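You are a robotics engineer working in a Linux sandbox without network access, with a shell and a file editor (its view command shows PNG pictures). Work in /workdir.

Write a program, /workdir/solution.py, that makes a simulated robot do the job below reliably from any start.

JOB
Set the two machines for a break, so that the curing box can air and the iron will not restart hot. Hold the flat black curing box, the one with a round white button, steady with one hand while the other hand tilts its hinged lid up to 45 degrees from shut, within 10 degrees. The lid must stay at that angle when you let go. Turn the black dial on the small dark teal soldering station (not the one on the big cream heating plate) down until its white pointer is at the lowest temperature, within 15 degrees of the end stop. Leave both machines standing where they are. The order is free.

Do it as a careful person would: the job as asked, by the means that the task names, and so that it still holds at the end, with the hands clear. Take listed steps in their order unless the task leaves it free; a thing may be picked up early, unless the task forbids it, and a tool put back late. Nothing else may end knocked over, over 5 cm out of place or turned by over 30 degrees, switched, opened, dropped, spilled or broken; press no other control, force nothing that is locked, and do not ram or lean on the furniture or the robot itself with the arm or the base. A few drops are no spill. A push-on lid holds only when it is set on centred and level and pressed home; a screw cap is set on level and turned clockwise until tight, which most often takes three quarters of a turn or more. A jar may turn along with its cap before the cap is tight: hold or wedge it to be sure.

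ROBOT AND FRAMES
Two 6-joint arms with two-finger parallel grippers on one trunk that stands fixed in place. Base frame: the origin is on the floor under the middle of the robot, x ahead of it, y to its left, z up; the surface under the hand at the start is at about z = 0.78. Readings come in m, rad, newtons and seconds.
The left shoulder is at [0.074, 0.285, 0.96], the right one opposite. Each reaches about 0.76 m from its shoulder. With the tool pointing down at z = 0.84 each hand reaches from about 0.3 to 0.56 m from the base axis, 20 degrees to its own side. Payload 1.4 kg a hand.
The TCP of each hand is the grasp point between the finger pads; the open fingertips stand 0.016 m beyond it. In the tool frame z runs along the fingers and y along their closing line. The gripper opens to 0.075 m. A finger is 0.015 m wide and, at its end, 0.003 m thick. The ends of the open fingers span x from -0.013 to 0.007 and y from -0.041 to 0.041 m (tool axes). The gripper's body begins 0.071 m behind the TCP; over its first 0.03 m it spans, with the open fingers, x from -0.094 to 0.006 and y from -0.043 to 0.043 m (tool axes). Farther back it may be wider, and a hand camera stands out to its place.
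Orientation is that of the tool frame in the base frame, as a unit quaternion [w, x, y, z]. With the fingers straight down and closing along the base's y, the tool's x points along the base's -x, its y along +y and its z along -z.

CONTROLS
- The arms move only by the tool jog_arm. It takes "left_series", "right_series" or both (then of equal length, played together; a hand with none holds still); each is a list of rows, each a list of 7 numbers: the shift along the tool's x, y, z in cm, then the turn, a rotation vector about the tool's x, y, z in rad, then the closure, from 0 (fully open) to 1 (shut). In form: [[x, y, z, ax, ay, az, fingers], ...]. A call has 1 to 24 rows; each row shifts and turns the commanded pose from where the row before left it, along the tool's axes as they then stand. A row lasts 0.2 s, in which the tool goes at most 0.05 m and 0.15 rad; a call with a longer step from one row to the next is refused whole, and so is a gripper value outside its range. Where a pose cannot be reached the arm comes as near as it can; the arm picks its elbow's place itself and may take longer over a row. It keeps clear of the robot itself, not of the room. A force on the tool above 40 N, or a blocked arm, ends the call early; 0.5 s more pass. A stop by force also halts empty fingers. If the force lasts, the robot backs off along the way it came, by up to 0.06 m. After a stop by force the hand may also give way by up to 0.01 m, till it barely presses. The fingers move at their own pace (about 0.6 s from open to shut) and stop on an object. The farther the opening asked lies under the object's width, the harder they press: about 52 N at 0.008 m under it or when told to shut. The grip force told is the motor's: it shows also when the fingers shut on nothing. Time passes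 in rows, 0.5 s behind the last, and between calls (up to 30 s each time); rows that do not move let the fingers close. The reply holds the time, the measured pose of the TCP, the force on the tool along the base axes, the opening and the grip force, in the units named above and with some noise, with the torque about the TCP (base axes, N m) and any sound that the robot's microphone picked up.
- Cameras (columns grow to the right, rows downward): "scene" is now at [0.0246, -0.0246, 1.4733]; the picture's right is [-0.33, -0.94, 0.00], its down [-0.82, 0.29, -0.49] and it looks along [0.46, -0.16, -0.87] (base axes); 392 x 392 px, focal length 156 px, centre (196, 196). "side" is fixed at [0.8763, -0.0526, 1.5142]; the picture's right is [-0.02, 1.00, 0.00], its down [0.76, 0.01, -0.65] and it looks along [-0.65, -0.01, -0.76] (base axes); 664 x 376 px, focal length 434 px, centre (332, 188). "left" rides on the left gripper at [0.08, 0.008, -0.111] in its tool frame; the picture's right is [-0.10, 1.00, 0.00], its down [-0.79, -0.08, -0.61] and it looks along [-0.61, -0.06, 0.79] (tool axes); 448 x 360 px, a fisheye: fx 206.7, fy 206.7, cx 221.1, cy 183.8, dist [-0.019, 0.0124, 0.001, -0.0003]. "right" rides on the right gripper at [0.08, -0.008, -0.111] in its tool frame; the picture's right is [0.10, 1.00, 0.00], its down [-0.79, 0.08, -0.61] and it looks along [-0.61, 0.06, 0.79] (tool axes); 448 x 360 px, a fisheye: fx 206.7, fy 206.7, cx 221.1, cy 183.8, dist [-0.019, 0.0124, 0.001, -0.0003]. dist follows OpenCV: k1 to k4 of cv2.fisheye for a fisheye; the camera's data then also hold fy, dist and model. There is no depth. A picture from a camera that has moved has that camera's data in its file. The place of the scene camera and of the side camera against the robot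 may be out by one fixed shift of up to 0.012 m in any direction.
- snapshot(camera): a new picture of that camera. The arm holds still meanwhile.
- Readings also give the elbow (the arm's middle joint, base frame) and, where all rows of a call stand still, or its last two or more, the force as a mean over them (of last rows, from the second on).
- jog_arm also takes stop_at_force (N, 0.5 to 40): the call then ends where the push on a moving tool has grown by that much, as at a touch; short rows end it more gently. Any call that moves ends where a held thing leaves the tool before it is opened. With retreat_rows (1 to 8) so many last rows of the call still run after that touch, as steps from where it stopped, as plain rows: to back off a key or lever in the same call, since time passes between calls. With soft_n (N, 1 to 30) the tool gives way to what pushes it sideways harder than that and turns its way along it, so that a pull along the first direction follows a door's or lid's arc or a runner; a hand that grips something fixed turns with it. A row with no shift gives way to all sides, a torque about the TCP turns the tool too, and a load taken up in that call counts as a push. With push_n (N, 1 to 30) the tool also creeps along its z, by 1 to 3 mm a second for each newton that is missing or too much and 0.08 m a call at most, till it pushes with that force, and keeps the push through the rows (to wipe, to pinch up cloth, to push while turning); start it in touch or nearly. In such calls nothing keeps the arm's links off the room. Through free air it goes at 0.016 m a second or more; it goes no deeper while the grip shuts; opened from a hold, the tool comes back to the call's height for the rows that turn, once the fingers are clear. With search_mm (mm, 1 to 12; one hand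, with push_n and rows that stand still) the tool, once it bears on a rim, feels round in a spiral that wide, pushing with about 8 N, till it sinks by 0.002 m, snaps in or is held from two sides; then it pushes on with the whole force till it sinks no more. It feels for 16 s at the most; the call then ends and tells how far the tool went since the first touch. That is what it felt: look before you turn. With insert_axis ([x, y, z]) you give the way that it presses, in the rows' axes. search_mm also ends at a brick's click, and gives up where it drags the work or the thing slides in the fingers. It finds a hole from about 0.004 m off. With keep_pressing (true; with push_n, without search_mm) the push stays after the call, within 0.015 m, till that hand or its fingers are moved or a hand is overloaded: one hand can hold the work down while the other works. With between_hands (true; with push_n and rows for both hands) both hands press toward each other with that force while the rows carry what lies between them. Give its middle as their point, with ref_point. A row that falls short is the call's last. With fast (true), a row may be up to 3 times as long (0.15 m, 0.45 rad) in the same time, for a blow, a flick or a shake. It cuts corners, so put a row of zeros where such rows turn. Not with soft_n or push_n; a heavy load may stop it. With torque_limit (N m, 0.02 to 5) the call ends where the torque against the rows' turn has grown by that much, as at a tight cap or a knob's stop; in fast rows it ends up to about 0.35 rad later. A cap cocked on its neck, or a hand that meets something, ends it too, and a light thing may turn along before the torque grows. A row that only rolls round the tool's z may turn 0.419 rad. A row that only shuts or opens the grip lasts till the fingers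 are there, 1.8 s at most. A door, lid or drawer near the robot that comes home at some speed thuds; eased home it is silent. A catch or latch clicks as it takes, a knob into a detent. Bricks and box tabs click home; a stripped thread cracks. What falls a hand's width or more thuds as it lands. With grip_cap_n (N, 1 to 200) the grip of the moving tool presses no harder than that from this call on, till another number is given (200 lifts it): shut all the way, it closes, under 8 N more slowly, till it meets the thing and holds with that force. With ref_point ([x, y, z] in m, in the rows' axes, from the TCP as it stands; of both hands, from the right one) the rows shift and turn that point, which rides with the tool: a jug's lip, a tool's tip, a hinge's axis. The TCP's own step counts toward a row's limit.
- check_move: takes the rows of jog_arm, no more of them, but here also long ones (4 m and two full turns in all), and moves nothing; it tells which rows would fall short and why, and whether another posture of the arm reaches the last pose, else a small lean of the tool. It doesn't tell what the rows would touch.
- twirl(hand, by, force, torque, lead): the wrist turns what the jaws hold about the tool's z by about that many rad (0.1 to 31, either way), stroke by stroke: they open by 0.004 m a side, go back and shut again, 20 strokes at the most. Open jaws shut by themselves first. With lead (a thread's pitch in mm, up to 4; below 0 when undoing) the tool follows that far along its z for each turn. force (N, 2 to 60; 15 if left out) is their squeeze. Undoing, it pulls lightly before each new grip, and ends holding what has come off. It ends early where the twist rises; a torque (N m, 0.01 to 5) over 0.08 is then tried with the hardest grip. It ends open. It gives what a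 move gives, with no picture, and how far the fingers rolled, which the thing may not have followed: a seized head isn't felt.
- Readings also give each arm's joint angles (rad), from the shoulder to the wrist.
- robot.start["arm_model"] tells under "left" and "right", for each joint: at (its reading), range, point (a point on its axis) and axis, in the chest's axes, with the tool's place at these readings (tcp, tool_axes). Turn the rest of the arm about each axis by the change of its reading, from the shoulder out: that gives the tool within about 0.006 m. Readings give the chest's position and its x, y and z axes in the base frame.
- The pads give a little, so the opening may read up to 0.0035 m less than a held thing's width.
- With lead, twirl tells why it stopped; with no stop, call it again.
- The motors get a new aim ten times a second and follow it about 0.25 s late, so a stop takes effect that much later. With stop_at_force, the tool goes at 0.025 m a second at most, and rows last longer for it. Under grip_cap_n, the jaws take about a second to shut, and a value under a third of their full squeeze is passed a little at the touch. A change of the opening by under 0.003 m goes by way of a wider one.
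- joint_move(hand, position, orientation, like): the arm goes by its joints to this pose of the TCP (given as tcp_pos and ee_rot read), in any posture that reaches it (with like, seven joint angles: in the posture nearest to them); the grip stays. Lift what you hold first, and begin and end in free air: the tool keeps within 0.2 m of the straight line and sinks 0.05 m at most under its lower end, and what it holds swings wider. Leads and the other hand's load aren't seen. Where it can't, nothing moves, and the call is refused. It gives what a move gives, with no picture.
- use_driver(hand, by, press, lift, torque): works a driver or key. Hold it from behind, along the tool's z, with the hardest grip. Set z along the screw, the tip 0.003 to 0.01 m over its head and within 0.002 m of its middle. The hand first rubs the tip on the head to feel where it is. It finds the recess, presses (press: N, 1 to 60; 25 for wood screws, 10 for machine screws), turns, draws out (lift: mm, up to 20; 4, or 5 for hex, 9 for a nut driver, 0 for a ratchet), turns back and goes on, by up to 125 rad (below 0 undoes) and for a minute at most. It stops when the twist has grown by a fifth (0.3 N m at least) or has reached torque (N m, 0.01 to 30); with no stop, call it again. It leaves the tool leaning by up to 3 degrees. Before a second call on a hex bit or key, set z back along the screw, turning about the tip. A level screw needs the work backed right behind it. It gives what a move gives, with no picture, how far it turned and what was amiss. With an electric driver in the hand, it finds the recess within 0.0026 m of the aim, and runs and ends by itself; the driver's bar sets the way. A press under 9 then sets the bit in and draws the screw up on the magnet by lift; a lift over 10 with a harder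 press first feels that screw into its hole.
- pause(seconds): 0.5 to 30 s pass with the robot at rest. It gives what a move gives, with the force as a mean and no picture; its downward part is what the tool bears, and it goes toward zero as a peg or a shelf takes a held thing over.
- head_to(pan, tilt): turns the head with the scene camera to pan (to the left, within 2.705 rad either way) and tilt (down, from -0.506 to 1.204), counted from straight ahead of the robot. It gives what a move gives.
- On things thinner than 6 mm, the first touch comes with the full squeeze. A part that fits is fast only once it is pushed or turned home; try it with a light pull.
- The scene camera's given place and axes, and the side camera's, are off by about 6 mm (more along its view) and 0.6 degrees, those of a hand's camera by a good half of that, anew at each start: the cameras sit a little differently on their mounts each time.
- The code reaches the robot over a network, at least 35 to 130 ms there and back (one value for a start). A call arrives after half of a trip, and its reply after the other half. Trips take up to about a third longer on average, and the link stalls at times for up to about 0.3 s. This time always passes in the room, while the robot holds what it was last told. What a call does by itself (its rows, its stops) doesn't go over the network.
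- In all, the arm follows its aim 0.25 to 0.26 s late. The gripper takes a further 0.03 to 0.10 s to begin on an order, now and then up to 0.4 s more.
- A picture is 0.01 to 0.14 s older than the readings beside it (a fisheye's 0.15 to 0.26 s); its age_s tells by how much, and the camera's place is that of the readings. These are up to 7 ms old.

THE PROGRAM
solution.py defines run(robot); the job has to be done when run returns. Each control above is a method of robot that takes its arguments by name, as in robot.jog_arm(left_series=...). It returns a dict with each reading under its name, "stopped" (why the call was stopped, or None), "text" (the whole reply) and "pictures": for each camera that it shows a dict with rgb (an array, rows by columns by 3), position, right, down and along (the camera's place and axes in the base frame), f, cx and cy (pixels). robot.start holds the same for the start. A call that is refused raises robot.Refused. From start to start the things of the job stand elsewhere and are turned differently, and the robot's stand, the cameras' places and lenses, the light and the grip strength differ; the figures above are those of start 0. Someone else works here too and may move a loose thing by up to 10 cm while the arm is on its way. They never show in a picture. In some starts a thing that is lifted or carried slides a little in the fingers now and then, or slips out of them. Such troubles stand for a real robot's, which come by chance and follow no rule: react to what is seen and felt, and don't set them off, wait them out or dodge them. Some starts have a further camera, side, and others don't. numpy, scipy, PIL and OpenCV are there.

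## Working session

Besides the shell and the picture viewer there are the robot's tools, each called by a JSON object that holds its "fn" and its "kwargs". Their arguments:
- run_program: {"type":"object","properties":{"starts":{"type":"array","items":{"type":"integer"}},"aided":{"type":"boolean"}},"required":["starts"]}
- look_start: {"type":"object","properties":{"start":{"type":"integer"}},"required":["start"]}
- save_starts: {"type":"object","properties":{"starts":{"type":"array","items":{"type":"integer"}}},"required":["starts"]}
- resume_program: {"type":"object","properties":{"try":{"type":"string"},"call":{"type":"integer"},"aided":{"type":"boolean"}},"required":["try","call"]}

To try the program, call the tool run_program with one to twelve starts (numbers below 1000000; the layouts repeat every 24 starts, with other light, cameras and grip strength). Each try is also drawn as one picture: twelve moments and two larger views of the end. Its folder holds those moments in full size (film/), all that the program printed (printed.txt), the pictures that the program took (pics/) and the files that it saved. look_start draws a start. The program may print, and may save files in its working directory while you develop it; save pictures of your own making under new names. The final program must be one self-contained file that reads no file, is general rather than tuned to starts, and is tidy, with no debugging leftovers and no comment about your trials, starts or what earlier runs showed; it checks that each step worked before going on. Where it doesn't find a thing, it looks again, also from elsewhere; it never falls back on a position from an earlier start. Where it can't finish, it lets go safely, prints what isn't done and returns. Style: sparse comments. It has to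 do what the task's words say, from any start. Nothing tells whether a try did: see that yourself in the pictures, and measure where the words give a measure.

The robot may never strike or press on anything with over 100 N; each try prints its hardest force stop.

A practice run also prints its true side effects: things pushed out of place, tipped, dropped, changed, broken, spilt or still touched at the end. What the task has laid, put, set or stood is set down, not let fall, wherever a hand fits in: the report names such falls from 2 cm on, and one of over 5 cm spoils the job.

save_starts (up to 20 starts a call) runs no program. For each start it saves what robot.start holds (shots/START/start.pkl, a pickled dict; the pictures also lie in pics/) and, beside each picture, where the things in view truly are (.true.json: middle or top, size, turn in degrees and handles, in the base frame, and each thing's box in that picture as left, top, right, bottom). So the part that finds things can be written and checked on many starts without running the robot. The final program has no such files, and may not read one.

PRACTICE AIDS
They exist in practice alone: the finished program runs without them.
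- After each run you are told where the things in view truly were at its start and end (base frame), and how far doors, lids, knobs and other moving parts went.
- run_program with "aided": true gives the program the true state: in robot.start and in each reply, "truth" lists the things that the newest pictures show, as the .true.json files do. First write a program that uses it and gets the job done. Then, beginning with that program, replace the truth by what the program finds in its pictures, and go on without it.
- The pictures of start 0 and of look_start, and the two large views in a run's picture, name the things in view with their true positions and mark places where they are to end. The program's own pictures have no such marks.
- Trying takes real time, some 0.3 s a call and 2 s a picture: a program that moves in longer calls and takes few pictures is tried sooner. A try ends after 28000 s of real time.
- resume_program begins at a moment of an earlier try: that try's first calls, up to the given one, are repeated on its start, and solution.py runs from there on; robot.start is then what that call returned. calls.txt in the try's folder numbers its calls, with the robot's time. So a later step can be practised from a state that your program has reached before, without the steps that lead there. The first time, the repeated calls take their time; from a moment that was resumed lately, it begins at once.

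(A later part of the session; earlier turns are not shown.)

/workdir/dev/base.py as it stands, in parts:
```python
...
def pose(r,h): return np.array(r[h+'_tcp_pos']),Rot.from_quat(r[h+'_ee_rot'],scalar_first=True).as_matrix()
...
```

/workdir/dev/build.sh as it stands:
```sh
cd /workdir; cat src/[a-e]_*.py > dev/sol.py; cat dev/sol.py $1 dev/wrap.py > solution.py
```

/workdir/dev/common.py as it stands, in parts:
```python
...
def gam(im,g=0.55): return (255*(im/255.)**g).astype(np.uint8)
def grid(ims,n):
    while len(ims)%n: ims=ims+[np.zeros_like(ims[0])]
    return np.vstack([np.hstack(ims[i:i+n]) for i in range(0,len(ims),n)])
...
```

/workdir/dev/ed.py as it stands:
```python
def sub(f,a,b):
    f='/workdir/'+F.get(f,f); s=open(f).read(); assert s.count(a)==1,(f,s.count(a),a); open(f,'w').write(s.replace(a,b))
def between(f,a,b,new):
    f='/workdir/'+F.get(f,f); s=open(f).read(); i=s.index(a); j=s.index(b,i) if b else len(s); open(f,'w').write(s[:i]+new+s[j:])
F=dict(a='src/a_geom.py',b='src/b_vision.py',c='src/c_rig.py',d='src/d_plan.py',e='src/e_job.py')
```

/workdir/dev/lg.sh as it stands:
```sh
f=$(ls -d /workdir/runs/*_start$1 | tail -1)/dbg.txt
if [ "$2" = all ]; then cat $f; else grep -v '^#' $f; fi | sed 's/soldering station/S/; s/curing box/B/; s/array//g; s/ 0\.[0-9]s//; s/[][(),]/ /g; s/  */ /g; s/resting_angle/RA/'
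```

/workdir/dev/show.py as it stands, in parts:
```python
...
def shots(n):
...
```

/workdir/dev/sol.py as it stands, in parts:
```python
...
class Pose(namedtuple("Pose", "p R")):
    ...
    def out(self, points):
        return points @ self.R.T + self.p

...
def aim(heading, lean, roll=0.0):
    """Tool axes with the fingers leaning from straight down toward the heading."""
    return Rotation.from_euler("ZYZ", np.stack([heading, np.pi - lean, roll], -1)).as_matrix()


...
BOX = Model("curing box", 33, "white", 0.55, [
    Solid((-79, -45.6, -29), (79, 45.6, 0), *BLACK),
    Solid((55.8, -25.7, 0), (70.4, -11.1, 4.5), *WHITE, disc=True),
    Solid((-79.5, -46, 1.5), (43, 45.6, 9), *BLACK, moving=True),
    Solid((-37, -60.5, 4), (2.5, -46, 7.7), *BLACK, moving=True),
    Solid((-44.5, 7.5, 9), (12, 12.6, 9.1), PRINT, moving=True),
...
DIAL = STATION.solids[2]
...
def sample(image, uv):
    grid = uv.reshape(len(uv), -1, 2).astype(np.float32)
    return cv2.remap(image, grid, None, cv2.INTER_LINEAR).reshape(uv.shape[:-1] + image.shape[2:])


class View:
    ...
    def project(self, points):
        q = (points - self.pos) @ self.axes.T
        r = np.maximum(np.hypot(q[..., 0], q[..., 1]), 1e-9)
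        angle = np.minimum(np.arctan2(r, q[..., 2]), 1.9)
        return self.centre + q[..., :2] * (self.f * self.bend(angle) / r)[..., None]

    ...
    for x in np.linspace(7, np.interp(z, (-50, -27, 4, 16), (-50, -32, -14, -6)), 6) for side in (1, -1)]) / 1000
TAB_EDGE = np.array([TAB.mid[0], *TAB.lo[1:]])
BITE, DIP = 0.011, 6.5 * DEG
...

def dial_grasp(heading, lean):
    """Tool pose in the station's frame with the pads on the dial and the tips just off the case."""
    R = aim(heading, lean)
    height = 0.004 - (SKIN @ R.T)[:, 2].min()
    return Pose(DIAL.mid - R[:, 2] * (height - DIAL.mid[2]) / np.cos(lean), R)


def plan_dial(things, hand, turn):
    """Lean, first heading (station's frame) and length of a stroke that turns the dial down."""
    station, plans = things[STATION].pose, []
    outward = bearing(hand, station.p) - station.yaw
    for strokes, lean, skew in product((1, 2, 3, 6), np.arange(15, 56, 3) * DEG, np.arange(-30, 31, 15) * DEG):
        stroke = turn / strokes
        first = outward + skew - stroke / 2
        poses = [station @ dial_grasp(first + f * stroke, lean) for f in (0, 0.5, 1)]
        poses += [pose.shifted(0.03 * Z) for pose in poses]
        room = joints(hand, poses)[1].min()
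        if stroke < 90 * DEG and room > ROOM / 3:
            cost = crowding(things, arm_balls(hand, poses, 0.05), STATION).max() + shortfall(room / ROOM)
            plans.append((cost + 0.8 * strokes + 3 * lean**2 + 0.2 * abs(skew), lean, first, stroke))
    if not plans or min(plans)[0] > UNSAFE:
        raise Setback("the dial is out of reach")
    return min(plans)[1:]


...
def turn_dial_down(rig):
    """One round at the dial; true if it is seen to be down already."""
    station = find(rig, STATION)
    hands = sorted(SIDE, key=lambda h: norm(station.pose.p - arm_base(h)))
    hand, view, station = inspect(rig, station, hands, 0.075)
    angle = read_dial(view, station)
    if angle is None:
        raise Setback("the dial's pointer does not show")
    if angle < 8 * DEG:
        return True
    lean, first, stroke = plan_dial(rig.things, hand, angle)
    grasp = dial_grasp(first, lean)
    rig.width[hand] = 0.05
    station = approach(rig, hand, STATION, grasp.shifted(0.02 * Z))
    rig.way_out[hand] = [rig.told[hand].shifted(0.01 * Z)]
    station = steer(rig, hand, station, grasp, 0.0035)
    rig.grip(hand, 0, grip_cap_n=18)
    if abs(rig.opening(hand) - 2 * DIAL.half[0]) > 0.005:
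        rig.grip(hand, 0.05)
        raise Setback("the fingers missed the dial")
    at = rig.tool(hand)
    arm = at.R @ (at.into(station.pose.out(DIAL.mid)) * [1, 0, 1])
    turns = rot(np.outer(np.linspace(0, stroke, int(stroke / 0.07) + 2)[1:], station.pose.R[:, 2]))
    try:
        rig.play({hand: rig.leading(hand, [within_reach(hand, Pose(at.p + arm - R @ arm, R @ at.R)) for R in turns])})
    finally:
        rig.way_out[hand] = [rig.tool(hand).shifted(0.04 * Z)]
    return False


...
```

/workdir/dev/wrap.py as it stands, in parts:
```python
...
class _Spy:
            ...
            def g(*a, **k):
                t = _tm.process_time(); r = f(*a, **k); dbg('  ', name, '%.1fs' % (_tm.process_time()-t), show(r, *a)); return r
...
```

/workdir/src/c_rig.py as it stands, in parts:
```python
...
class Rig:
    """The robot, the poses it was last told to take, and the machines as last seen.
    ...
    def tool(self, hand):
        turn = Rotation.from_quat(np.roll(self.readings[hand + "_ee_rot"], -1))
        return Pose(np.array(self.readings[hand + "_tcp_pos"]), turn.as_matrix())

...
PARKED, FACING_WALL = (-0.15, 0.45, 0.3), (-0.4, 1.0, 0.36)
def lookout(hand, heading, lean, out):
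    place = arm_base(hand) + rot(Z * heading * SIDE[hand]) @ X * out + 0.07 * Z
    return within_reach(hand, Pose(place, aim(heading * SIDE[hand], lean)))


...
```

View /workdir/dev/out/a.png

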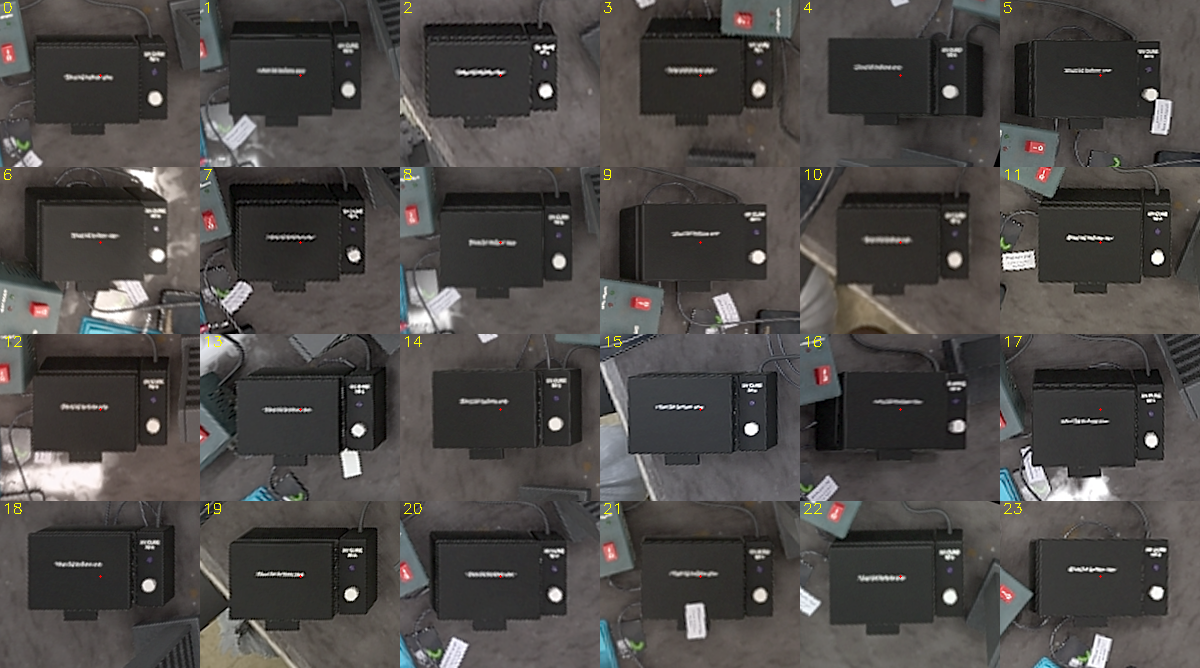

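```bash
cd /workdir/dev && bash lg.sh 36 all | awk '/plan_lid/{f=1} f' | cut -c1-150 | head -50; cat > labview.py <<'E'
from show import *
S=shots(sys.argv[1]); ims=[]; box=None; k0=int(sys.argv[2]) if len(sys.argv)>2 else 0
box=next(d['seen'] for d in S if d['seen'] and d['seen'].model is BOX)
for d in S:
    if d['seen'] and d['seen'].model is BOX: box=d['seen']
    if 'view' not in d or d['k']<k0: continue
    v=d['view']; g=np.mgrid[-.14:.11:.00125,.06:-.15:-.00125].T; P=box.pose.out(np.concatenate([g,0*g[...,:1]-.031],-1))
    im=gam(sample(v.rgb,v.project(P)),.6)[:,:,::-1].copy(); cv2.putText(im,f"{d['k']}{d['hand'][0]}",(2,12),0,.5,(0,255,255)); ims.append(im)
cv2.imwrite('out/a.png',grid(ims[:24],6))
E
python labview.py 36 22
```

```text
 plan_lid 10.6s 'right' 2.446 0.805 0.016 0.067 0.01 1.239 0.939 1.342 -0.005 
#70 t=100.4 l n=1 0.481 -0.068 0.953 err -0.2 2.1 -5.6 0.4 0.4 0. F -0.5 0.4 0.1 w 0.0003 
#71 t=102.0 r n=1 0.357 -0.255 1.03 err 0.7 0.7 -0.2 -0.2 0.1 0.1 F -0.6 -0.7 -1.8 w 0.0002 
#72 t=105.0 l n=12 0.357 0.255 1.03 err 2.6 -1.3 1.4 -0. -0.4 -0.2 F 3.6 -2.9 3.3 w 0.0003 
 staging_pose -0.025 0. 0.025 
#73 t=107.5 r n=8 0.531 -0.194 0.884 err -1. 2. 3.1 -0.4 -0.3 -0.3 F -2.9 0.7 1.6 w 0.0002 
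 #75 SEE r B 0.66 0.55 -0.121 0.808 d -0.9 0.8 -5.4 0. -0.4 -3.6 ang -0.0 tcp 64.7 -8.7 70.1 
#76 t=110.6 r n=5 0.552 -0.197 0.851 err -5.1 1.9 0.8 0.1 0.4 0.7 F -4.7 0.0 0.5 w 0.0002 
 #78 SEE r B 0.60 0.549 -0.12 0.809 d -0.8 0.6 1.3 0.1 0. 0.4 ang -0.0 tcp 66.8 9. 33.3 
#79 t=113.1 r n=2 0.55 -0.192 0.834 err 2.2 -1.4 6.6 0.1 -0.6 0.1 F -4.1 -0.6 3.1 w 0.0002 
 #81 SEE r B 0.54 0.548 -0.117 0.81 d -1.7 3. 1. 0.3 0.1 0.7 ang 0.0 tcp 68.1 14.5 21.3 
#82 t=115.3 r n=1 0.545 -0.188 0.832 err 1.9 -2.6 4.8 0. -0.6 -0.4 F -2.2 -0.3 1.2 w 0.0002 
#83 t=116.1 r n=1 0.552 -0.189 0.838 err -2.3 -2.4 1. -0.2 0.1 -0.3 F -3.1 1.3 -0.4 w 0.0002 
 #85 SEE r B 0.53 0.548 -0.118 0.81 d 0.3 -0.8 0.5 -0.1 0. -0.1 ang 0.0 tcp 64.2 11.9 19.7 
#86 t=118.6 r n=2 0.55 -0.191 0.826 err 2.7 0.7 7.3 -0.3 -0.8 -0.3 F -0.5 -0.2 2.2 w 0.0002 
#87 t=120.8 r n=8 0.522 -0.199 0.79 err 27.9 7.3 35.5 2.1 -7.6 0.9 F -1.0 0.9 6.8 w 0.0002 
 staging_pose -0.025 0. 0.025 
#88 t=124.6 l n=14 0.44 -0.092 0.863 err -2.9 1.6 1.2 -0.3 0.5 -0.1 F -2.6 6.6 2.9 w 0.0003 
 #90 SEE l B 0.58 0.551 -0.119 0.81 d -0.7 3.2 -3.1 -0.4 1.8 0.1 ang -0.0 tcp -24.2 -103.9 42.1 
#91 t=127.6 l n=5 0.47 -0.09 0.836 err -3.4 2. 1.2 0.1 -0.2 0.1 F -6.8 6.2 2.8 w 0.0003 
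 #93 SEE l B 0.57 0.553 -0.117 0.81 d 2.1 1.3 -0.3 0.2 0.1 -0.4 ang 0.0 tcp -25. -76.7 16.4 
#94 t=130.4 l n=4 0.467 -0.086 0.803 err -1. -2.4 7.2 -0.5 -0.5 -0.1 F -1.3 3.1 3.5 w 0.0003 
 #96 SEE l B 0.61 0.553 -0.117 0.811 d 0.2 0.7 1.4 -0.2 -0.8 0.6 ang 0.0 tcp -25. -75.3 -10.3 
#97 t=133.1 l n=3 0.491 -0.092 0.799 err -2.6 1.6 3.5 0.2 0. -0. F -4.5 5.0 3.2 w 0.0003 
 #99 SEE l B 0.63 0.552 -0.118 0.811 d -0.7 -1.3 0.3 -0.6 0.6 -1.4 ang 0.0 tcp -22.8 -53. -18.6 
 RA -6.2 'bite' 9.8 
 RA -6.2 'bite' 9.8 
#100 t=136.6 l n=7 0.498 -0.093 0.85 err -6.8 2.5 -16.9 1.4 1.3 -0.2 F -0.6 -0.5 -2.4 w 0.0003 
 RA 10.6 'bite' 12.2 
 #102 SEE l B 0.57 0.555 -0.121 0.811 d 2.6 -2.5 -0.4 1.9 -0.3 0.7 ang 11.4 tcp -25.7 -54.2 12.5 
 RA 9.4 'bite' 9.8 
#103 t=140.0 l n=7 0.515 -0.092 0.886 err -6.9 -0.5 -15.7 1.1 1.3 -0.5 F -1.3 -0.3 -2.7 w 0.0003 
 RA 31.7 'bite' 13.2 
 #105 SEE l B 0.57 0.553 -0.121 0.813 d -1.7 -0.1 1.6 -1.1 1.7 -1.6 ang 32.1 tcp -22.8 -38.4 47.2 
 RA 30.6 'bite' 14.0 
#106 t=142.8 l n=4 0.526 -0.09 0.888 err -3.8 0.1 -1.5 -0.3 0.3 -0.2 F -3.9 4.5 -1.6 w 0.0003 
 RA 42.3 'bite' 15.2 
 #108 SEE l B 0.59 0.552 -0.122 0.81 d -1.5 -1.5 -2.3 0.2 -1.2 0. ang 47.2 tcp -27.4 -22.3 66.6 
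 RA 44.5 'bite' 14.8 
#109 t=145.1 l n=1 0.529 -0.09 0.89 err -3.9 -0.1 -1.1 -0.4 0.3 -0.2 F -5.0 4.9 0.4 w 0.0003 
 RA 46.8 'bite' 14.7 
 #111 SEE l B 0.55 0.551 -0.122 0.811 d -0.3 -0.3 0.5 0.4 0.1 0.3 ang 49.5 tcp -28.1 -19.3 69. 
 RA 46.8 'bite' 15.4 
#112 t=147.7 l n=3 0.483 -0.091 0.89 err 2.4 0.8 -6.9 0.4 0.3 -0.2 F 3.4 -5.8 -2.4 w 0.0003 
 staging_pose -0.025 0. 0.025 
#113 t=149.0 l n=2 0.458 -0.091 0.915 err 3.2 -0.3 -3.9 -0.3 -0.1 -0.3 F 5.5 -6.9 -1.4 w 0.0003 
#114 t=150.2 r n=3 0.55 -0.191 0.823 err 2.9 1.1 4.9 0.4 -1. 0.3 F 3.7 0.4 1.1 w 0.0002 
#115 t=151.4 r n=3 0.55 -0.191 0.863 err -3.2 0. -8.6 0.1 0.7 0.2 F -2.6 -1.1 -2.9 w 0.0002 
 staging_pose -0.025 -0.025 0.025 
#116 t=152.9 r n=3 0.525 -0.216 0.888 err 1.6 2.2 -4. -0.1 0. 0.2 F 3.5 0.0 -2.0 w 0.0002 
```

View /workdir/dev/out/a.png

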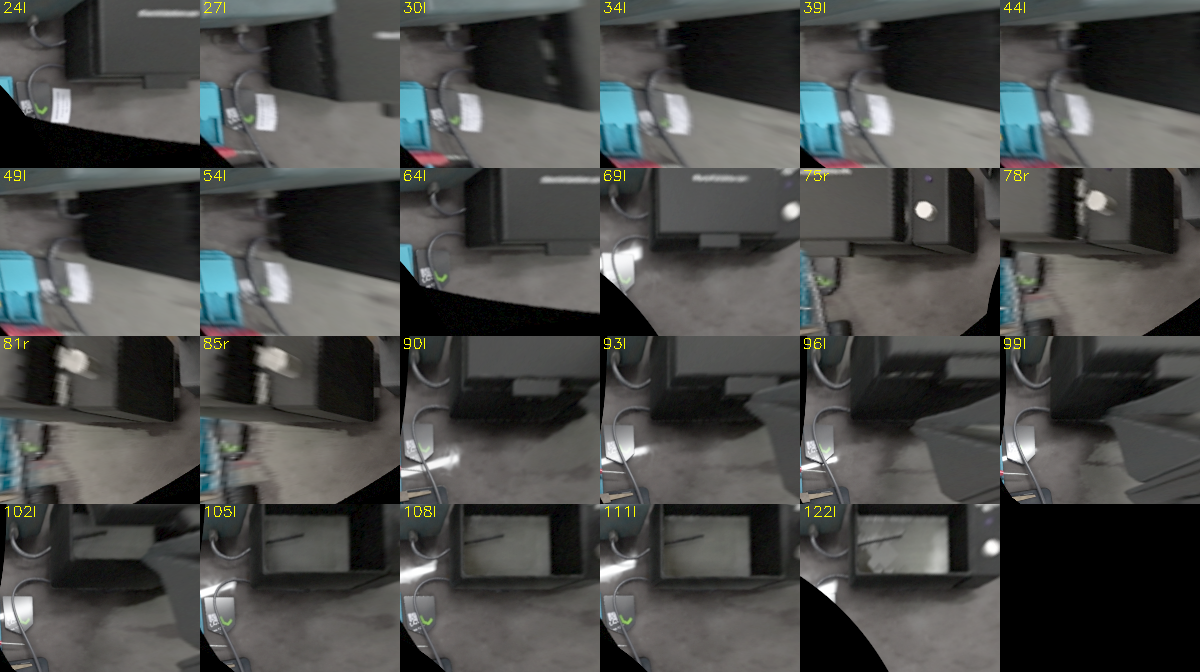

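```bash
cd /workdir/dev && bash lg.sh 36 all | awk '/plan_dial/{f=1} f' | cut -c1-150 | head -36; python show.py 36 27 30 34 39 44 49 54 64
```

```text
 plan_dial 45. 25.304 72.405 
 staging_pose 0. 0. 0.025 
#25 t=32.8 l n=6 0.612 0.037 0.893 err -0.8 -1. 3. 0. 0.1 0.1 F 1.1 -1.3 1.0 w 0.0501 
 #27 SEE l S 0.73 0.612 0.035 0.821 d -2.9 2.9 -7. -0.7 3.1 -0.7 ang 0.0 tcp 7.7 -0. 65.3 
#28 t=35.8 l n=5 0.613 0.041 0.856 err 0.2 0.1 9.7 -0.1 -1.1 0.1 F -1.0 0.4 1.9 w 0.0501 
 #30 SEE l S 0.57 0.614 0.035 0.821 d 1.8 0.2 0.3 -0.7 -0.1 -1.4 ang 0.0 tcp 3.2 2.1 34.1 
#31 t=38.4 l n=3 0.609 0.042 0.828 err 2. -2.2 11.5 -0.4 -1. 0.1 F -10.6 2.9 1.4 w 0.0501 
#32 t=39.2 l n=1 0.614 0.044 0.842 err -0.5 -3. -2.2 -0.4 0.2 -0.4 F -0.1 -0.9 -2.1 w 0.0501 
 detect None
 #34 SEE l S 0.44 0.616 0.033 0.823 d 2.4 -1.4 1.6 -0.2 -2.7 1.2 ang 0.0 tcp 2. 0.4 6.6 
#35 t=41.4 l n=1 0.612 0.039 0.845 err 0.7 1. -5. -0. 0.4 -0.3 F 13.8 -2.9 0.8 w 0.0501 
#36 t=42.4 l n=1 0.613 0.039 0.848 err -1.2 1.5 -8.6 0.2 0.6 -0.1 F -5.0 1.8 -0.5 w 0.0501 
#37 t=43.1 l n=1 0.613 0.038 0.844 err -1.8 1.8 -3.3 -0.2 0.3 0.1 F -4.0 1.0 -1.0 w 0.0501 
 detect None
 #39 SEE l S 0.37 0.613 0.038 0.824 d -3.2 4.7 0.7 -0.1 0.5 -3.6 ang 0.0 tcp 7.6 3. 7.3 
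#40 t=45.3 l n=1 0.613 0.045 0.847 err -0.9 -3.7 4.2 -0.2 -0.7 0.1 F -9.0 1.5 0.1 w 0.0501 
#41 t=46.3 l n=2 0.612 0.048 0.84 err 1.2 -3.2 9.7 -0.2 -1.3 0.1 F -1.5 0.1 2.3 w 0.0501 
#42 t=47.1 l n=1 0.607 0.045 0.831 err 1.8 -0.7 8.5 0. -1.2 -0.1 F -5.6 1.5 1.6 w 0.0501 
 detect 'S' 0.457 0.113 0.829 8 0.3 
 #44 SEE l S 0.40 0.614 0.039 0.824 d 0.6 1.1 -0. 0.9 -0.4 0.6 ang 0.0 tcp 4.1 -0.8 5.8 
#45 t=49.6 l n=1 0.612 0.046 0.847 err -1.6 -0.5 -6.2 -0.3 0.6 -0.7 F 13.1 -4.2 -0.8 w 0.0501 
#46 t=50.4 l n=1 0.613 0.046 0.85 err -1.2 0.7 -9.5 0.1 0.7 -0.3 F -3.4 1.3 -1.2 w 0.0501 
#47 t=51.2 l n=1 0.613 0.044 0.857 err -1. 2.7 -11.7 0.7 1.1 0.3 F -9.1 1.5 -0.9 w 0.0501 
 #49 SEE l S 0.50 0.614 0.033 0.823 d 0.1 -5.6 -0.9 -0.9 3.1 -0.4 ang 0.0 tcp -2.6 1. 13.8 
#50 t=53.4 l n=1 0.612 0.041 0.842 err 5.8 -1.8 11.1 -0.1 -1.8 -0.2 F -2.0 0.4 2.0 w 0.0501 
#51 t=54.4 l n=2 0.606 0.039 0.834 err 6.8 -1.2 5.1 -0.8 -1.8 -0.4 F 7.4 -1.5 1.0 w 0.0501 
#52 t=55.1 l n=1 0.606 0.045 0.834 err 3.5 -3.3 6.2 -0.8 -1.5 -0.8 F -9.0 3.1 1.7 w 0.0501 
 detect 'S' 0.46 0.113 0.831 11 0.34 
 #54 SEE l S 0.44 0.614 0.035 0.823 d 0.5 1.6 0. 0.8 -1.2 -0.4 ang 0.0 tcp 2.8 -1.4 7.3 
#55 t=59.3 l n=1 0.606 0.045 0.834 err 5. -3.7 6. -0.8 -1.7 -0.5 F -1.8 0.0 0.3 w 0.0234 
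#56 t=63.7 l n=19 0.601 0.036 0.834 err 4.8 -2.8 8.7 -1.1 -1.7 -0.5 F -7.6 5.4 -1.1 w 0.0234 
#57 t=64.7 l n=1 0.601 0.036 0.834 err 4. -2.7 9.1 -1.1 -1.3 -0.6 F -4.9 3.6 -0.4 w 0.0504 
#58 t=65.9 l n=3 0.606 0.033 0.883 err -0.8 0.8 -14.7 0.8 1. 0.1 F -3.4 2.6 -4.0 w 0.0504 
 staging_pose 0. 0. 0.025 
#59 t=67.2 l n=2 0.606 0.033 0.908 err 0.1 0.8 -13.7 0.6 0.8 -0. F 7.2 -4.0 -0.6 w 0.0504 
#60 t=70.0 l n=11 0.357 0.255 1.03 err 3.3 -1.2 0.4 0.1 -0.8 0.3 F 3.5 -2.5 3.6 w 0.0504 
[(4, 'l'), (7, 'l'), (10, 'r'), (13, 'r'), (16, 'l'), (18, 'r'), (24, 'l'), (27, 'l'), (30, 'l'), (34, 'l'), (39, 'l'), (44, 'l'), (49, 'l'), (54, 'l'), (64, 'l'), (69, 'l'), (75, 'r'), (78, 'r'), (81, 'r'), (85, 'r'), (90, 'l'), (93, 'l'), (96, 'l'), (99, 'l'), (102, 'l'), (105, 'l'), (108, 'l'), (111, 'l'), (122, 'l')]
```

View /workdir/dev/out/a.png

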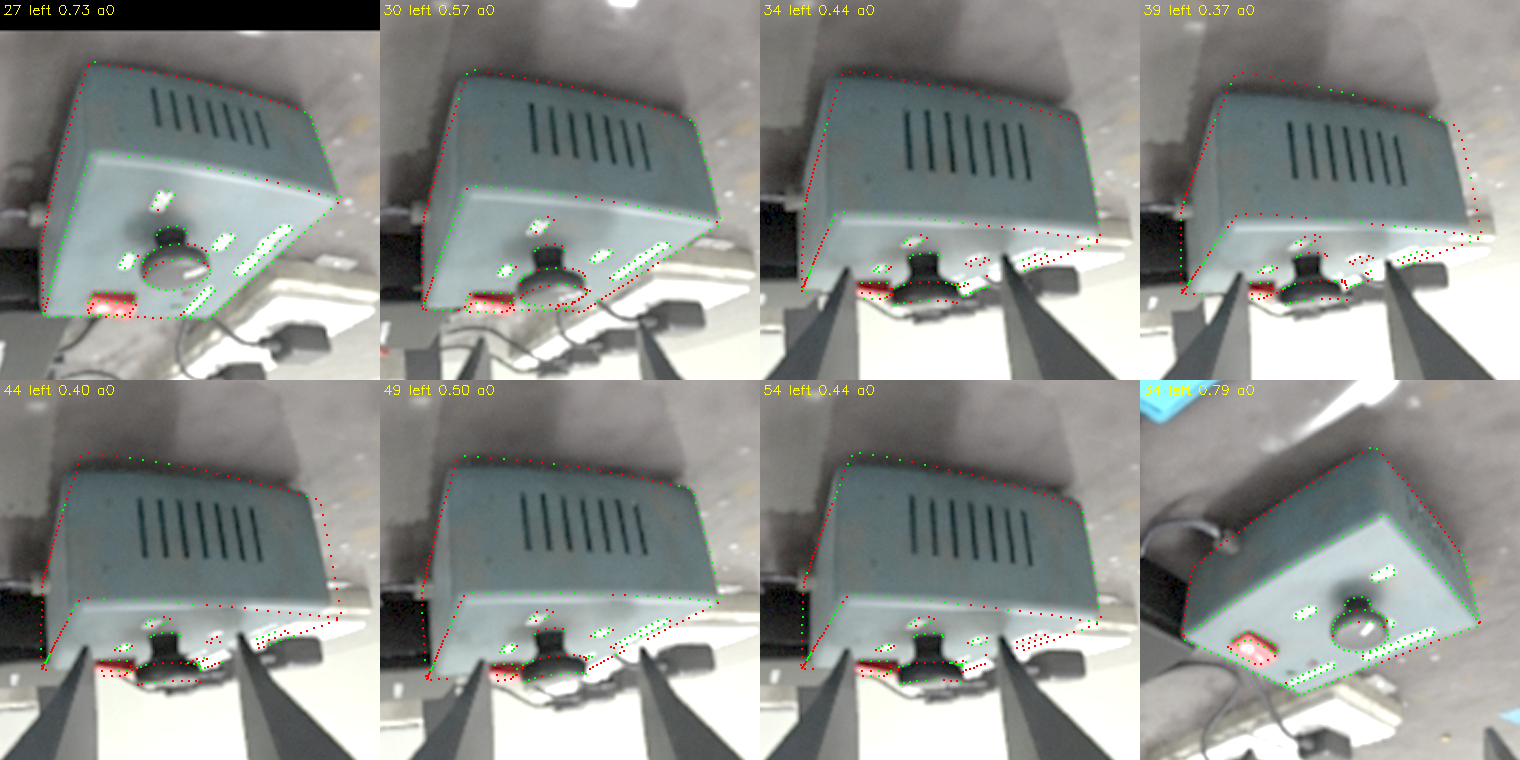

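```bash
cd /workdir/dev && for f in ../runs/0{08,09,13,14}_*/dbg.txt; do awk '/plan_dial/{f=1; printf "%s lean %s:", substr(FILENAME,18,3), $3} f&&/SEE/{l=$0; gsub(/[][]/," ",l); n=split(l,a," "); printf " %s(%s,%s,%s)z%d", a[6],a[11],a[12],a[13],a[n]} f&&/w 0.02/{print ""; exit}' $f; done; cat > x2.py <<'E'
def run(robot):
    for k in range(6):
        r = robot.snapshot(camera="scene")
        print([(t['centre']) for t in r['truth'] if 'warranty' in t['name']])
        robot.pause(seconds=8)
E
bash build.sh dev/x2.py
```

```text
24/ lean [51.: 0.67(-0.5,1.7,0.7)z60 0.59(1.3,-1.,-0.7)z29 0.49(0.2,-1.3,0.8)z12 0.47(-0.8,-0.9,-0.5)z10
51/ lean [39.: 0.66(-2.2,-1.1,-1.6)z58 0.64(-0.8,-3.,0.6)z32 0.65(1.8,1.5,0.4)z7 0.65(-0.7,0.7,-0.2)z11
59/ lean [39.: 0.64(-0.2,3.3,5.2)z54 0.55(-0.4,0.7,1.)z24 0.57(0.3,0.5,0.3)z29 0.49(-0.8,-2.5,-1.7)z12 0.50(-0.7,0.7,1.4)z6 0.51(0.5,2.3,0.6)z8
25/ lean [48.: 0.62(1.9,5.9,8.1)z44 0.58(-2.9,-0.2,-0.2)z32 0.50(1.3,1.3,-2.)z12
26/ lean [42.: 0.67(-1.6,0.8,1.8)z57 0.56(-4.4,3.4,4.6)z24 0.63(-0.6,-0.5,-0.6)z32 0.54(0.1,-1.3,-0.9)z11
28/ lean [42.: 0.81(-2.3,2.,6.5)z48 0.78(-1.5,1.9,1.8)z30 0.64(-3.3,6.5,0.6)z8 0.63(-0.9,1.1,2.2)z7
29/ lean [42.: 0.67(-5.7,3.1,-4.4)z64 0.58(1.4,-0.5,-0.4)z32 0.53(-2.4,2.2,1.8)z8 0.53(-0.5,-2.1,0.5)z10
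45/ lean [42.: 0.67(-3.5,3.,-4.1)z56 0.55(-0.5,-0.4,-0.3)z29 0.57(-2.3,1.1,1.7)z10
30/ lean [51.: 0.64(0.6,11.1,17.5)z27 0.59(-3.3,0.8,0.3)z28 0.54(-0.7,2.5,-1.3)z11
31/ lean [21.: 0.77(-1.8,2.4,-4.7)z58 0.75(0.4,0.,0.4)z29 0.71(-0.3,-1.1,1.9)z4 0.70(-0.9,-0.2,0.5)z4 0.70(0.7,1.8,0.2)z9
32/ lean [39.: 0.73(-1.6,6.2,1.7)z57 0.63(-0.7,3.7,2.)z29 0.53(-0.9,2.3,0.6)z7
33/ lean [24.: 0.80(1.9,0.6,-3.6)z62 0.76(-0.1,0.1,1.)z26 0.71(-0.5,1.9,1.7)z7
50/ lean [42.: 0.74(-0.8,3.8,2.5)z57 0.65(-4.,1.,3.5)z28 0.64(-3.5,1.7,0.)z9 0.61(0.3,3.3,0.7)z7 0.62(0.8,-0.1,-0.4)z10
34/ lean [39.: 0.71(2.1,5.1,6.7)z54 0.62(-1.8,4.,2.2)z24 0.59(-3.1,0.5,0.2)z4 0.54(-1.3,0.3,1.4)z9
36/ lean [45.: 0.73(-2.9,2.9,-7.)z65 0.57(1.8,0.2,0.3)z34 0.44(2.4,-1.4,1.6)z6 0.37(-3.2,4.7,0.7)z7 0.40(0.6,1.1,-0.)z5 0.50(0.1,-5.6,-0.9)z13 0.44(0.5,1.6,0.)z7
38/ lean [39.: 0.78(-2.9,3.2,-5.2)z66 0.68(-0.7,4.3,2.3)z26 0.56(-1.5,1.4,1.8)z7 0.60(1.,1.1,0.2)z9
39/ lean [33.: 0.67(-1.,5.3,6.7)z43 0.64(-0.5,0.7,-0.1)z33 0.64(-1.6,-0.9,0.1)z10
74/ lean [39.: 0.74(2.5,3.2,4.1)z46 0.68(-1.2,1.9,0.9)z32 0.58(-2.3,1.6,0.2)z11
```

{"fn": "resume_program", "kwargs": {"try": "runs/014_start36", "call": 54, "aided": true}}

```text
start 36: the program ran to its end; ended at 108 s after 12 calls; force stops 0; side effects: station is still touched; picture: runs/015_start36/film.png
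truly, at the start (base frame, m): UV curing box middle [0.544, -0.123, 0.799], turned -93.0 degrees; curing box lid middle [0.544, -0.105, 0.819], turned to -0.0 degrees (shut 0.0, open 100.0); temperature dial middle [0.614, 0.034, 0.839], turned to 70.0 degrees (shut 0.0, open 240.0); soldering iron middle [0.321, 0.103, 0.795], turned -101.0 degrees; small black phone middle [0.361, -0.013, 0.784], turned -86.0 degrees; wide rubber offcut middle [0.39, 0.046, 0.785], turned 0.0 degrees; flat file middle [0.412, 0.048, 0.789], turned -83.0 degrees; tin heat shield middle [0.392, 0.123, 0.788], turned -90.0 degrees; tweezers arm middle [0.411, 0.123, 0.793], turned to -0.0 degrees (shut 0.0, open 5.0); curved tweezers middle [0.413, 0.132, 0.792], turned -55.0 degrees; red soldering pad middle [0.372, 0.17, 0.785], turned -92.0 degrees; blue phone mainboard middle [0.325, 0.22, 0.79], turned -73.0 degrees; red precision screwdriver middle [0.448, 0.043, 0.793], turned -97.0 degrees; small lithium cell middle [0.441, 0.119, 0.79], turned -140.0 degrees; silicone work mat middle [0.414, 0.184, 0.784], turned -92.0 degrees; opened neckband module middle [0.478, 0.166, 0.791], turned -57.0 degrees
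truly, at the end (base frame, m): UV curing box middle [0.544, -0.123, 0.799], turned -93.0 degrees; curing box lid middle [0.544, -0.105, 0.819], turned to -0.0 degrees (shut 0.0, open 100.0); temperature dial middle [0.614, 0.034, 0.839], turned to 70.0 degrees (shut 0.0, open 240.0); soldering station middle [0.62, 0.016, 0.804], turned -91.0 degrees; soldering station switch middle [0.605, -0.017, 0.83], turned to -12.0 degrees (shut -12.0, open 12.0); right mat lid middle [0.495, 0.042, 0.788], turned to -0.0 degrees (shut 0.0, open 130.0); middle mat lid middle [0.498, 0.079, 0.788], turned to -0.0 degrees (shut 0.0, open 130.0); left mat lid middle [0.5, 0.115, 0.788], turned to -0.0 degrees (shut 0.0, open 130.0); soldering station cord middle [0.674, -0.08, 0.8]; spare part pack middle [0.481, -0.005, 0.782], turned 0.0 degrees; taped microphone middle [0.47, 0.066, 0.785], turned -90.0 degrees; amber tape wad middle [0.472, 0.079, 0.785], turned -105.0 degrees; SIM card holder middle [0.472, 0.093, 0.784], turned -102.0 degrees; connector bracket middle [0.461, 0.066, 0.784], turned -98.0 degrees; lens ring middle [0.462, 0.079, 0.784], turned -90.0 degrees; red precision screwdriver middle [0.448, 0.043, 0.793], turned -97.0 degrees
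truly, parts that move: curing box lid turns from 0 (shut) to 100 (open) degrees: -0 at the start, -0 to -0 on the way, -0 at the end; temperature dial turns from 0 (shut) to 240 (open) degrees: 70 at the start, 70 to 70 on the way, 70 at the end; tweezers arm turns from 0 (shut) to 5 (open) degrees: -0 at the start, -0 to -0 on the way, -0 at the end; curing box button slides from 0 (shut) to 2 (open) mm: -0 at the start, -0 to -0 on the way, -0 at the end; heating plate dial turns from 0 (shut) to 240 (open) degrees: 0 at the start, 0 to 0 on the way, 0 at the end; soldering station switch turns from -12 (shut) to 12 (open) degrees: -12 at the start, -12 to -12 on the way, -12 at the end; right mat lid turns from 0 (shut) to 130 (open) degrees: -0 at the start, -0 to -0 on the way, -0 at the end; middle mat lid turns from 0 (shut) to 130 (open) degrees: -0 at the start, -0 to -0 on the way, -0 at the end
[]
[]
[]
[]
[]
[]
```

```bash
cd /workdir/dev && python - <<'E'
from ed import *
between('d','def dial_grasp','def plan_dial','''def dial_grasp(heading, lean):
    """Tool pose in the station's frame with the pads on the dial and the tips off the case."""
    R = aim(heading, lean)
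    return Pose(DIAL.mid - R @ PINCH, R)


''')
sub('d','''TAB_EDGE = np''','''PINCH = np.array([0.002, 0, 0.0103])
TAB_EDGE = np''')
sub('e','grasp, 0.0035)','grasp, 0.004)')
E
cat > x2.py <<'E'
def run(robot):
    rig = Rig(robot); at = rig.tool('left')
    def tell(name, rows, **k):
        r = robot.check_move(left_series=rows, **k); print(name, r['text'].replace('\n', ' ')[-130:])
    for d in [(0,0,0),(4,0,0),(1,0,0),(0,0,4),(4,0,-1),(4,0,1),(0,4,0),(0,-4,0),(10,0,10)]:
        tell(d, [np.r_[at.R.T @ d, 0, 0, 0, 0].tolist()])
    for w in [(0,.14,0),(0,-.14,0)]:
        tell(w, [np.r_[0,0,0,at.R.T @ w, 0].tolist()])
    g = lookout('right', *PARKED)
    try:
        r = robot.joint_move(hand='right', position=g.p.tolist(), orientation=np.roll(Rotation.from_matrix(g.R).as_quat(), 1).tolist()); print(r['right_tcp_pos'], r['stopped'])
    except robot.Refused as e: print(e)
E
bash build.sh dev/x2.py
```

```text
(no output)
```

{"fn": "run_program", "kwargs": {"starts": [85], "aided": true}}

```text
start 85: the program ran to its end; ended at 2 s after 12 calls; force stops 0; side effects: none; picture: runs/016_start85/film.png
truly, at the start (base frame, m): UV curing box middle [0.357, 0.335, 0.799], turned -87.0 degrees; curing box lid middle [0.355, 0.353, 0.819], turned to -0.0 degrees (shut 0.0, open 100.0); temperature dial middle [0.305, 0.492, 0.839], turned to 70.0 degrees (shut 0.0, open 240.0); paper warranty label middle [0.31, 0.321, 0.824], its own corners [[0.3, 0.34, 0.822], [0.301, 0.301, 0.821], [0.321, 0.301, 0.824], [0.32, 0.341, 0.825]], 100% lying open; soldering iron cord middle [0.299, 0.335, 0.785]; spare part pack middle [0.239, 0.371, 0.782], turned 45.0 degrees; curing box button middle [0.342, 0.271, 0.815], slid to -0.0 (shut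 0.0, open 0.002); small black phone middle [0.16, 0.279, 0.784], turned -42.0 degrees; flat file middle [0.155, 0.358, 0.788], turned -39.0 degrees; wide rubber offcut middle [0.139, 0.34, 0.785], turned 45.0 degrees; red precision screwdriver middle [0.181, 0.377, 0.793], turned -52.0 degrees; right mat lid middle [0.217, 0.412, 0.787], turned to -0.0 degrees (shut 0.0, open 130.0); middle mat lid middle [0.193, 0.439, 0.787], turned to -0.0 degrees (shut 0.0, open 130.0); soldering station switch middle [0.335, 0.45, 0.83], turned to -12.0 degrees (shut -12.0, open 12.0); small lithium cell middle [0.124, 0.428, 0.789], turned -95.0 degrees; left mat lid middle [0.169, 0.467, 0.787], turned to -0.0 degrees (shut 0.0, open 130.0)
truly, at the end (base frame, m): UV curing box middle [0.357, 0.335, 0.799], turned -87.0 degrees; curing box lid middle [0.355, 0.353, 0.819], turned to -0.0 degrees (shut 0.0, open 100.0); temperature dial middle [0.305, 0.492, 0.839], turned to 70.0 degrees (shut 0.0, open 240.0); paper warranty label middle [0.31, 0.321, 0.824], its own corners [[0.3, 0.34, 0.822], [0.301, 0.301, 0.821], [0.321, 0.301, 0.824], [0.32, 0.341, 0.825]], 100% lying open; soldering iron cord middle [0.299, 0.335, 0.785]; spare part pack middle [0.239, 0.371, 0.782], turned 45.0 degrees; curing box button middle [0.342, 0.272, 0.815], slid to -0.0 (shut 0.0, open 0.002); small black phone middle [0.16, 0.279, 0.784], turned -42.0 degrees; flat file middle [0.154, 0.358, 0.788], turned -39.0 degrees; wide rubber offcut middle [0.139, 0.341, 0.785], turned 45.0 degrees; red precision screwdriver middle [0.181, 0.378, 0.794], turned -52.0 degrees; right mat lid middle [0.217, 0.412, 0.787], turned to -0.0 degrees (shut 0.0, open 130.0); middle mat lid middle [0.193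, 0.44, 0.787], turned to -0.0 degrees (shut 0.0, open 130.0); soldering station switch middle [0.335, 0.45, 0.83], turned to -12.0 degrees (shut -12.0, open 12.0); small lithium cell middle [0.124, 0.428, 0.789], turned -95.0 degrees; left mat lid middle [0.169, 0.467, 0.788], turned to -0.0 degrees (shut 0.0, open 130.0)
truly, parts that move: curing box lid turns from 0 (shut) to 100 (open) degrees: -0 at the start, -0 to -0 on the way, -0 at the end; temperature dial turns from 0 (shut) to 240 (open) degrees: 70 at the start, 70 to 70 on the way, 70 at the end; curing box button slides from 0 (shut) to 2 (open) mm: -0 at the start, -0 to -0 on the way, -0 at the end; right mat lid turns from 0 (shut) to 130 (open) degrees: -0 at the start, -0 to -0 on the way, -0 at the end; middle mat lid turns from 0 (shut) to 130 (open) degrees: -0 at the start, -0 to -0 on the way, -0 at the end; soldering station switch turns from -12 (shut) to 12 (open) degrees: -12 at the start, -12 to -12 on the way, -12 at the end; left mat lid turns from 0 (shut) to 130 (open) degrees: -0 at the start, -0 to -0 on the way, -0 at the end
(0, 0, 0) every row is in reach
(4, 0, 0) every row is in reach
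(1, 0, 0) every row is in reach
(0, 0, 4)  no clear posture reaches the last pose from here; it does with the tool turned by [-0.192, 0.07, -0.157] rad about the base axes)
(4, 0, -1) every row is in reach
(4, 0, 1) every row is in reach
(0, 4, 0) every row is in reach
(0, -4, 0)  no clear posture reaches the last pose from here; it does with the tool turned by [-0.384, 0.14, -0.314] rad about the base axes)
(10, 0, 10)  row 1 (row 1: the arm would meet the robot's body; short by 0.14 m and 0.0 rad; another posture of the arm reaches the last pose)
(0, 0.14, 0) ; no clear posture reaches the last pose from here; it does with the tool turned by [-0.209, 0.07, -0.14] rad about the base axes)
(0, -0.14, 0)  no clear posture reaches the last pose from here; it does with the tool turned by [-0.175, 0.07, -0.192] rad about the base axes)
[0.2469, -0.3132, 0.8784] stopped (right hand): the arm was blocked (arm near the robot's body); the commanded pose is now the measured one
```

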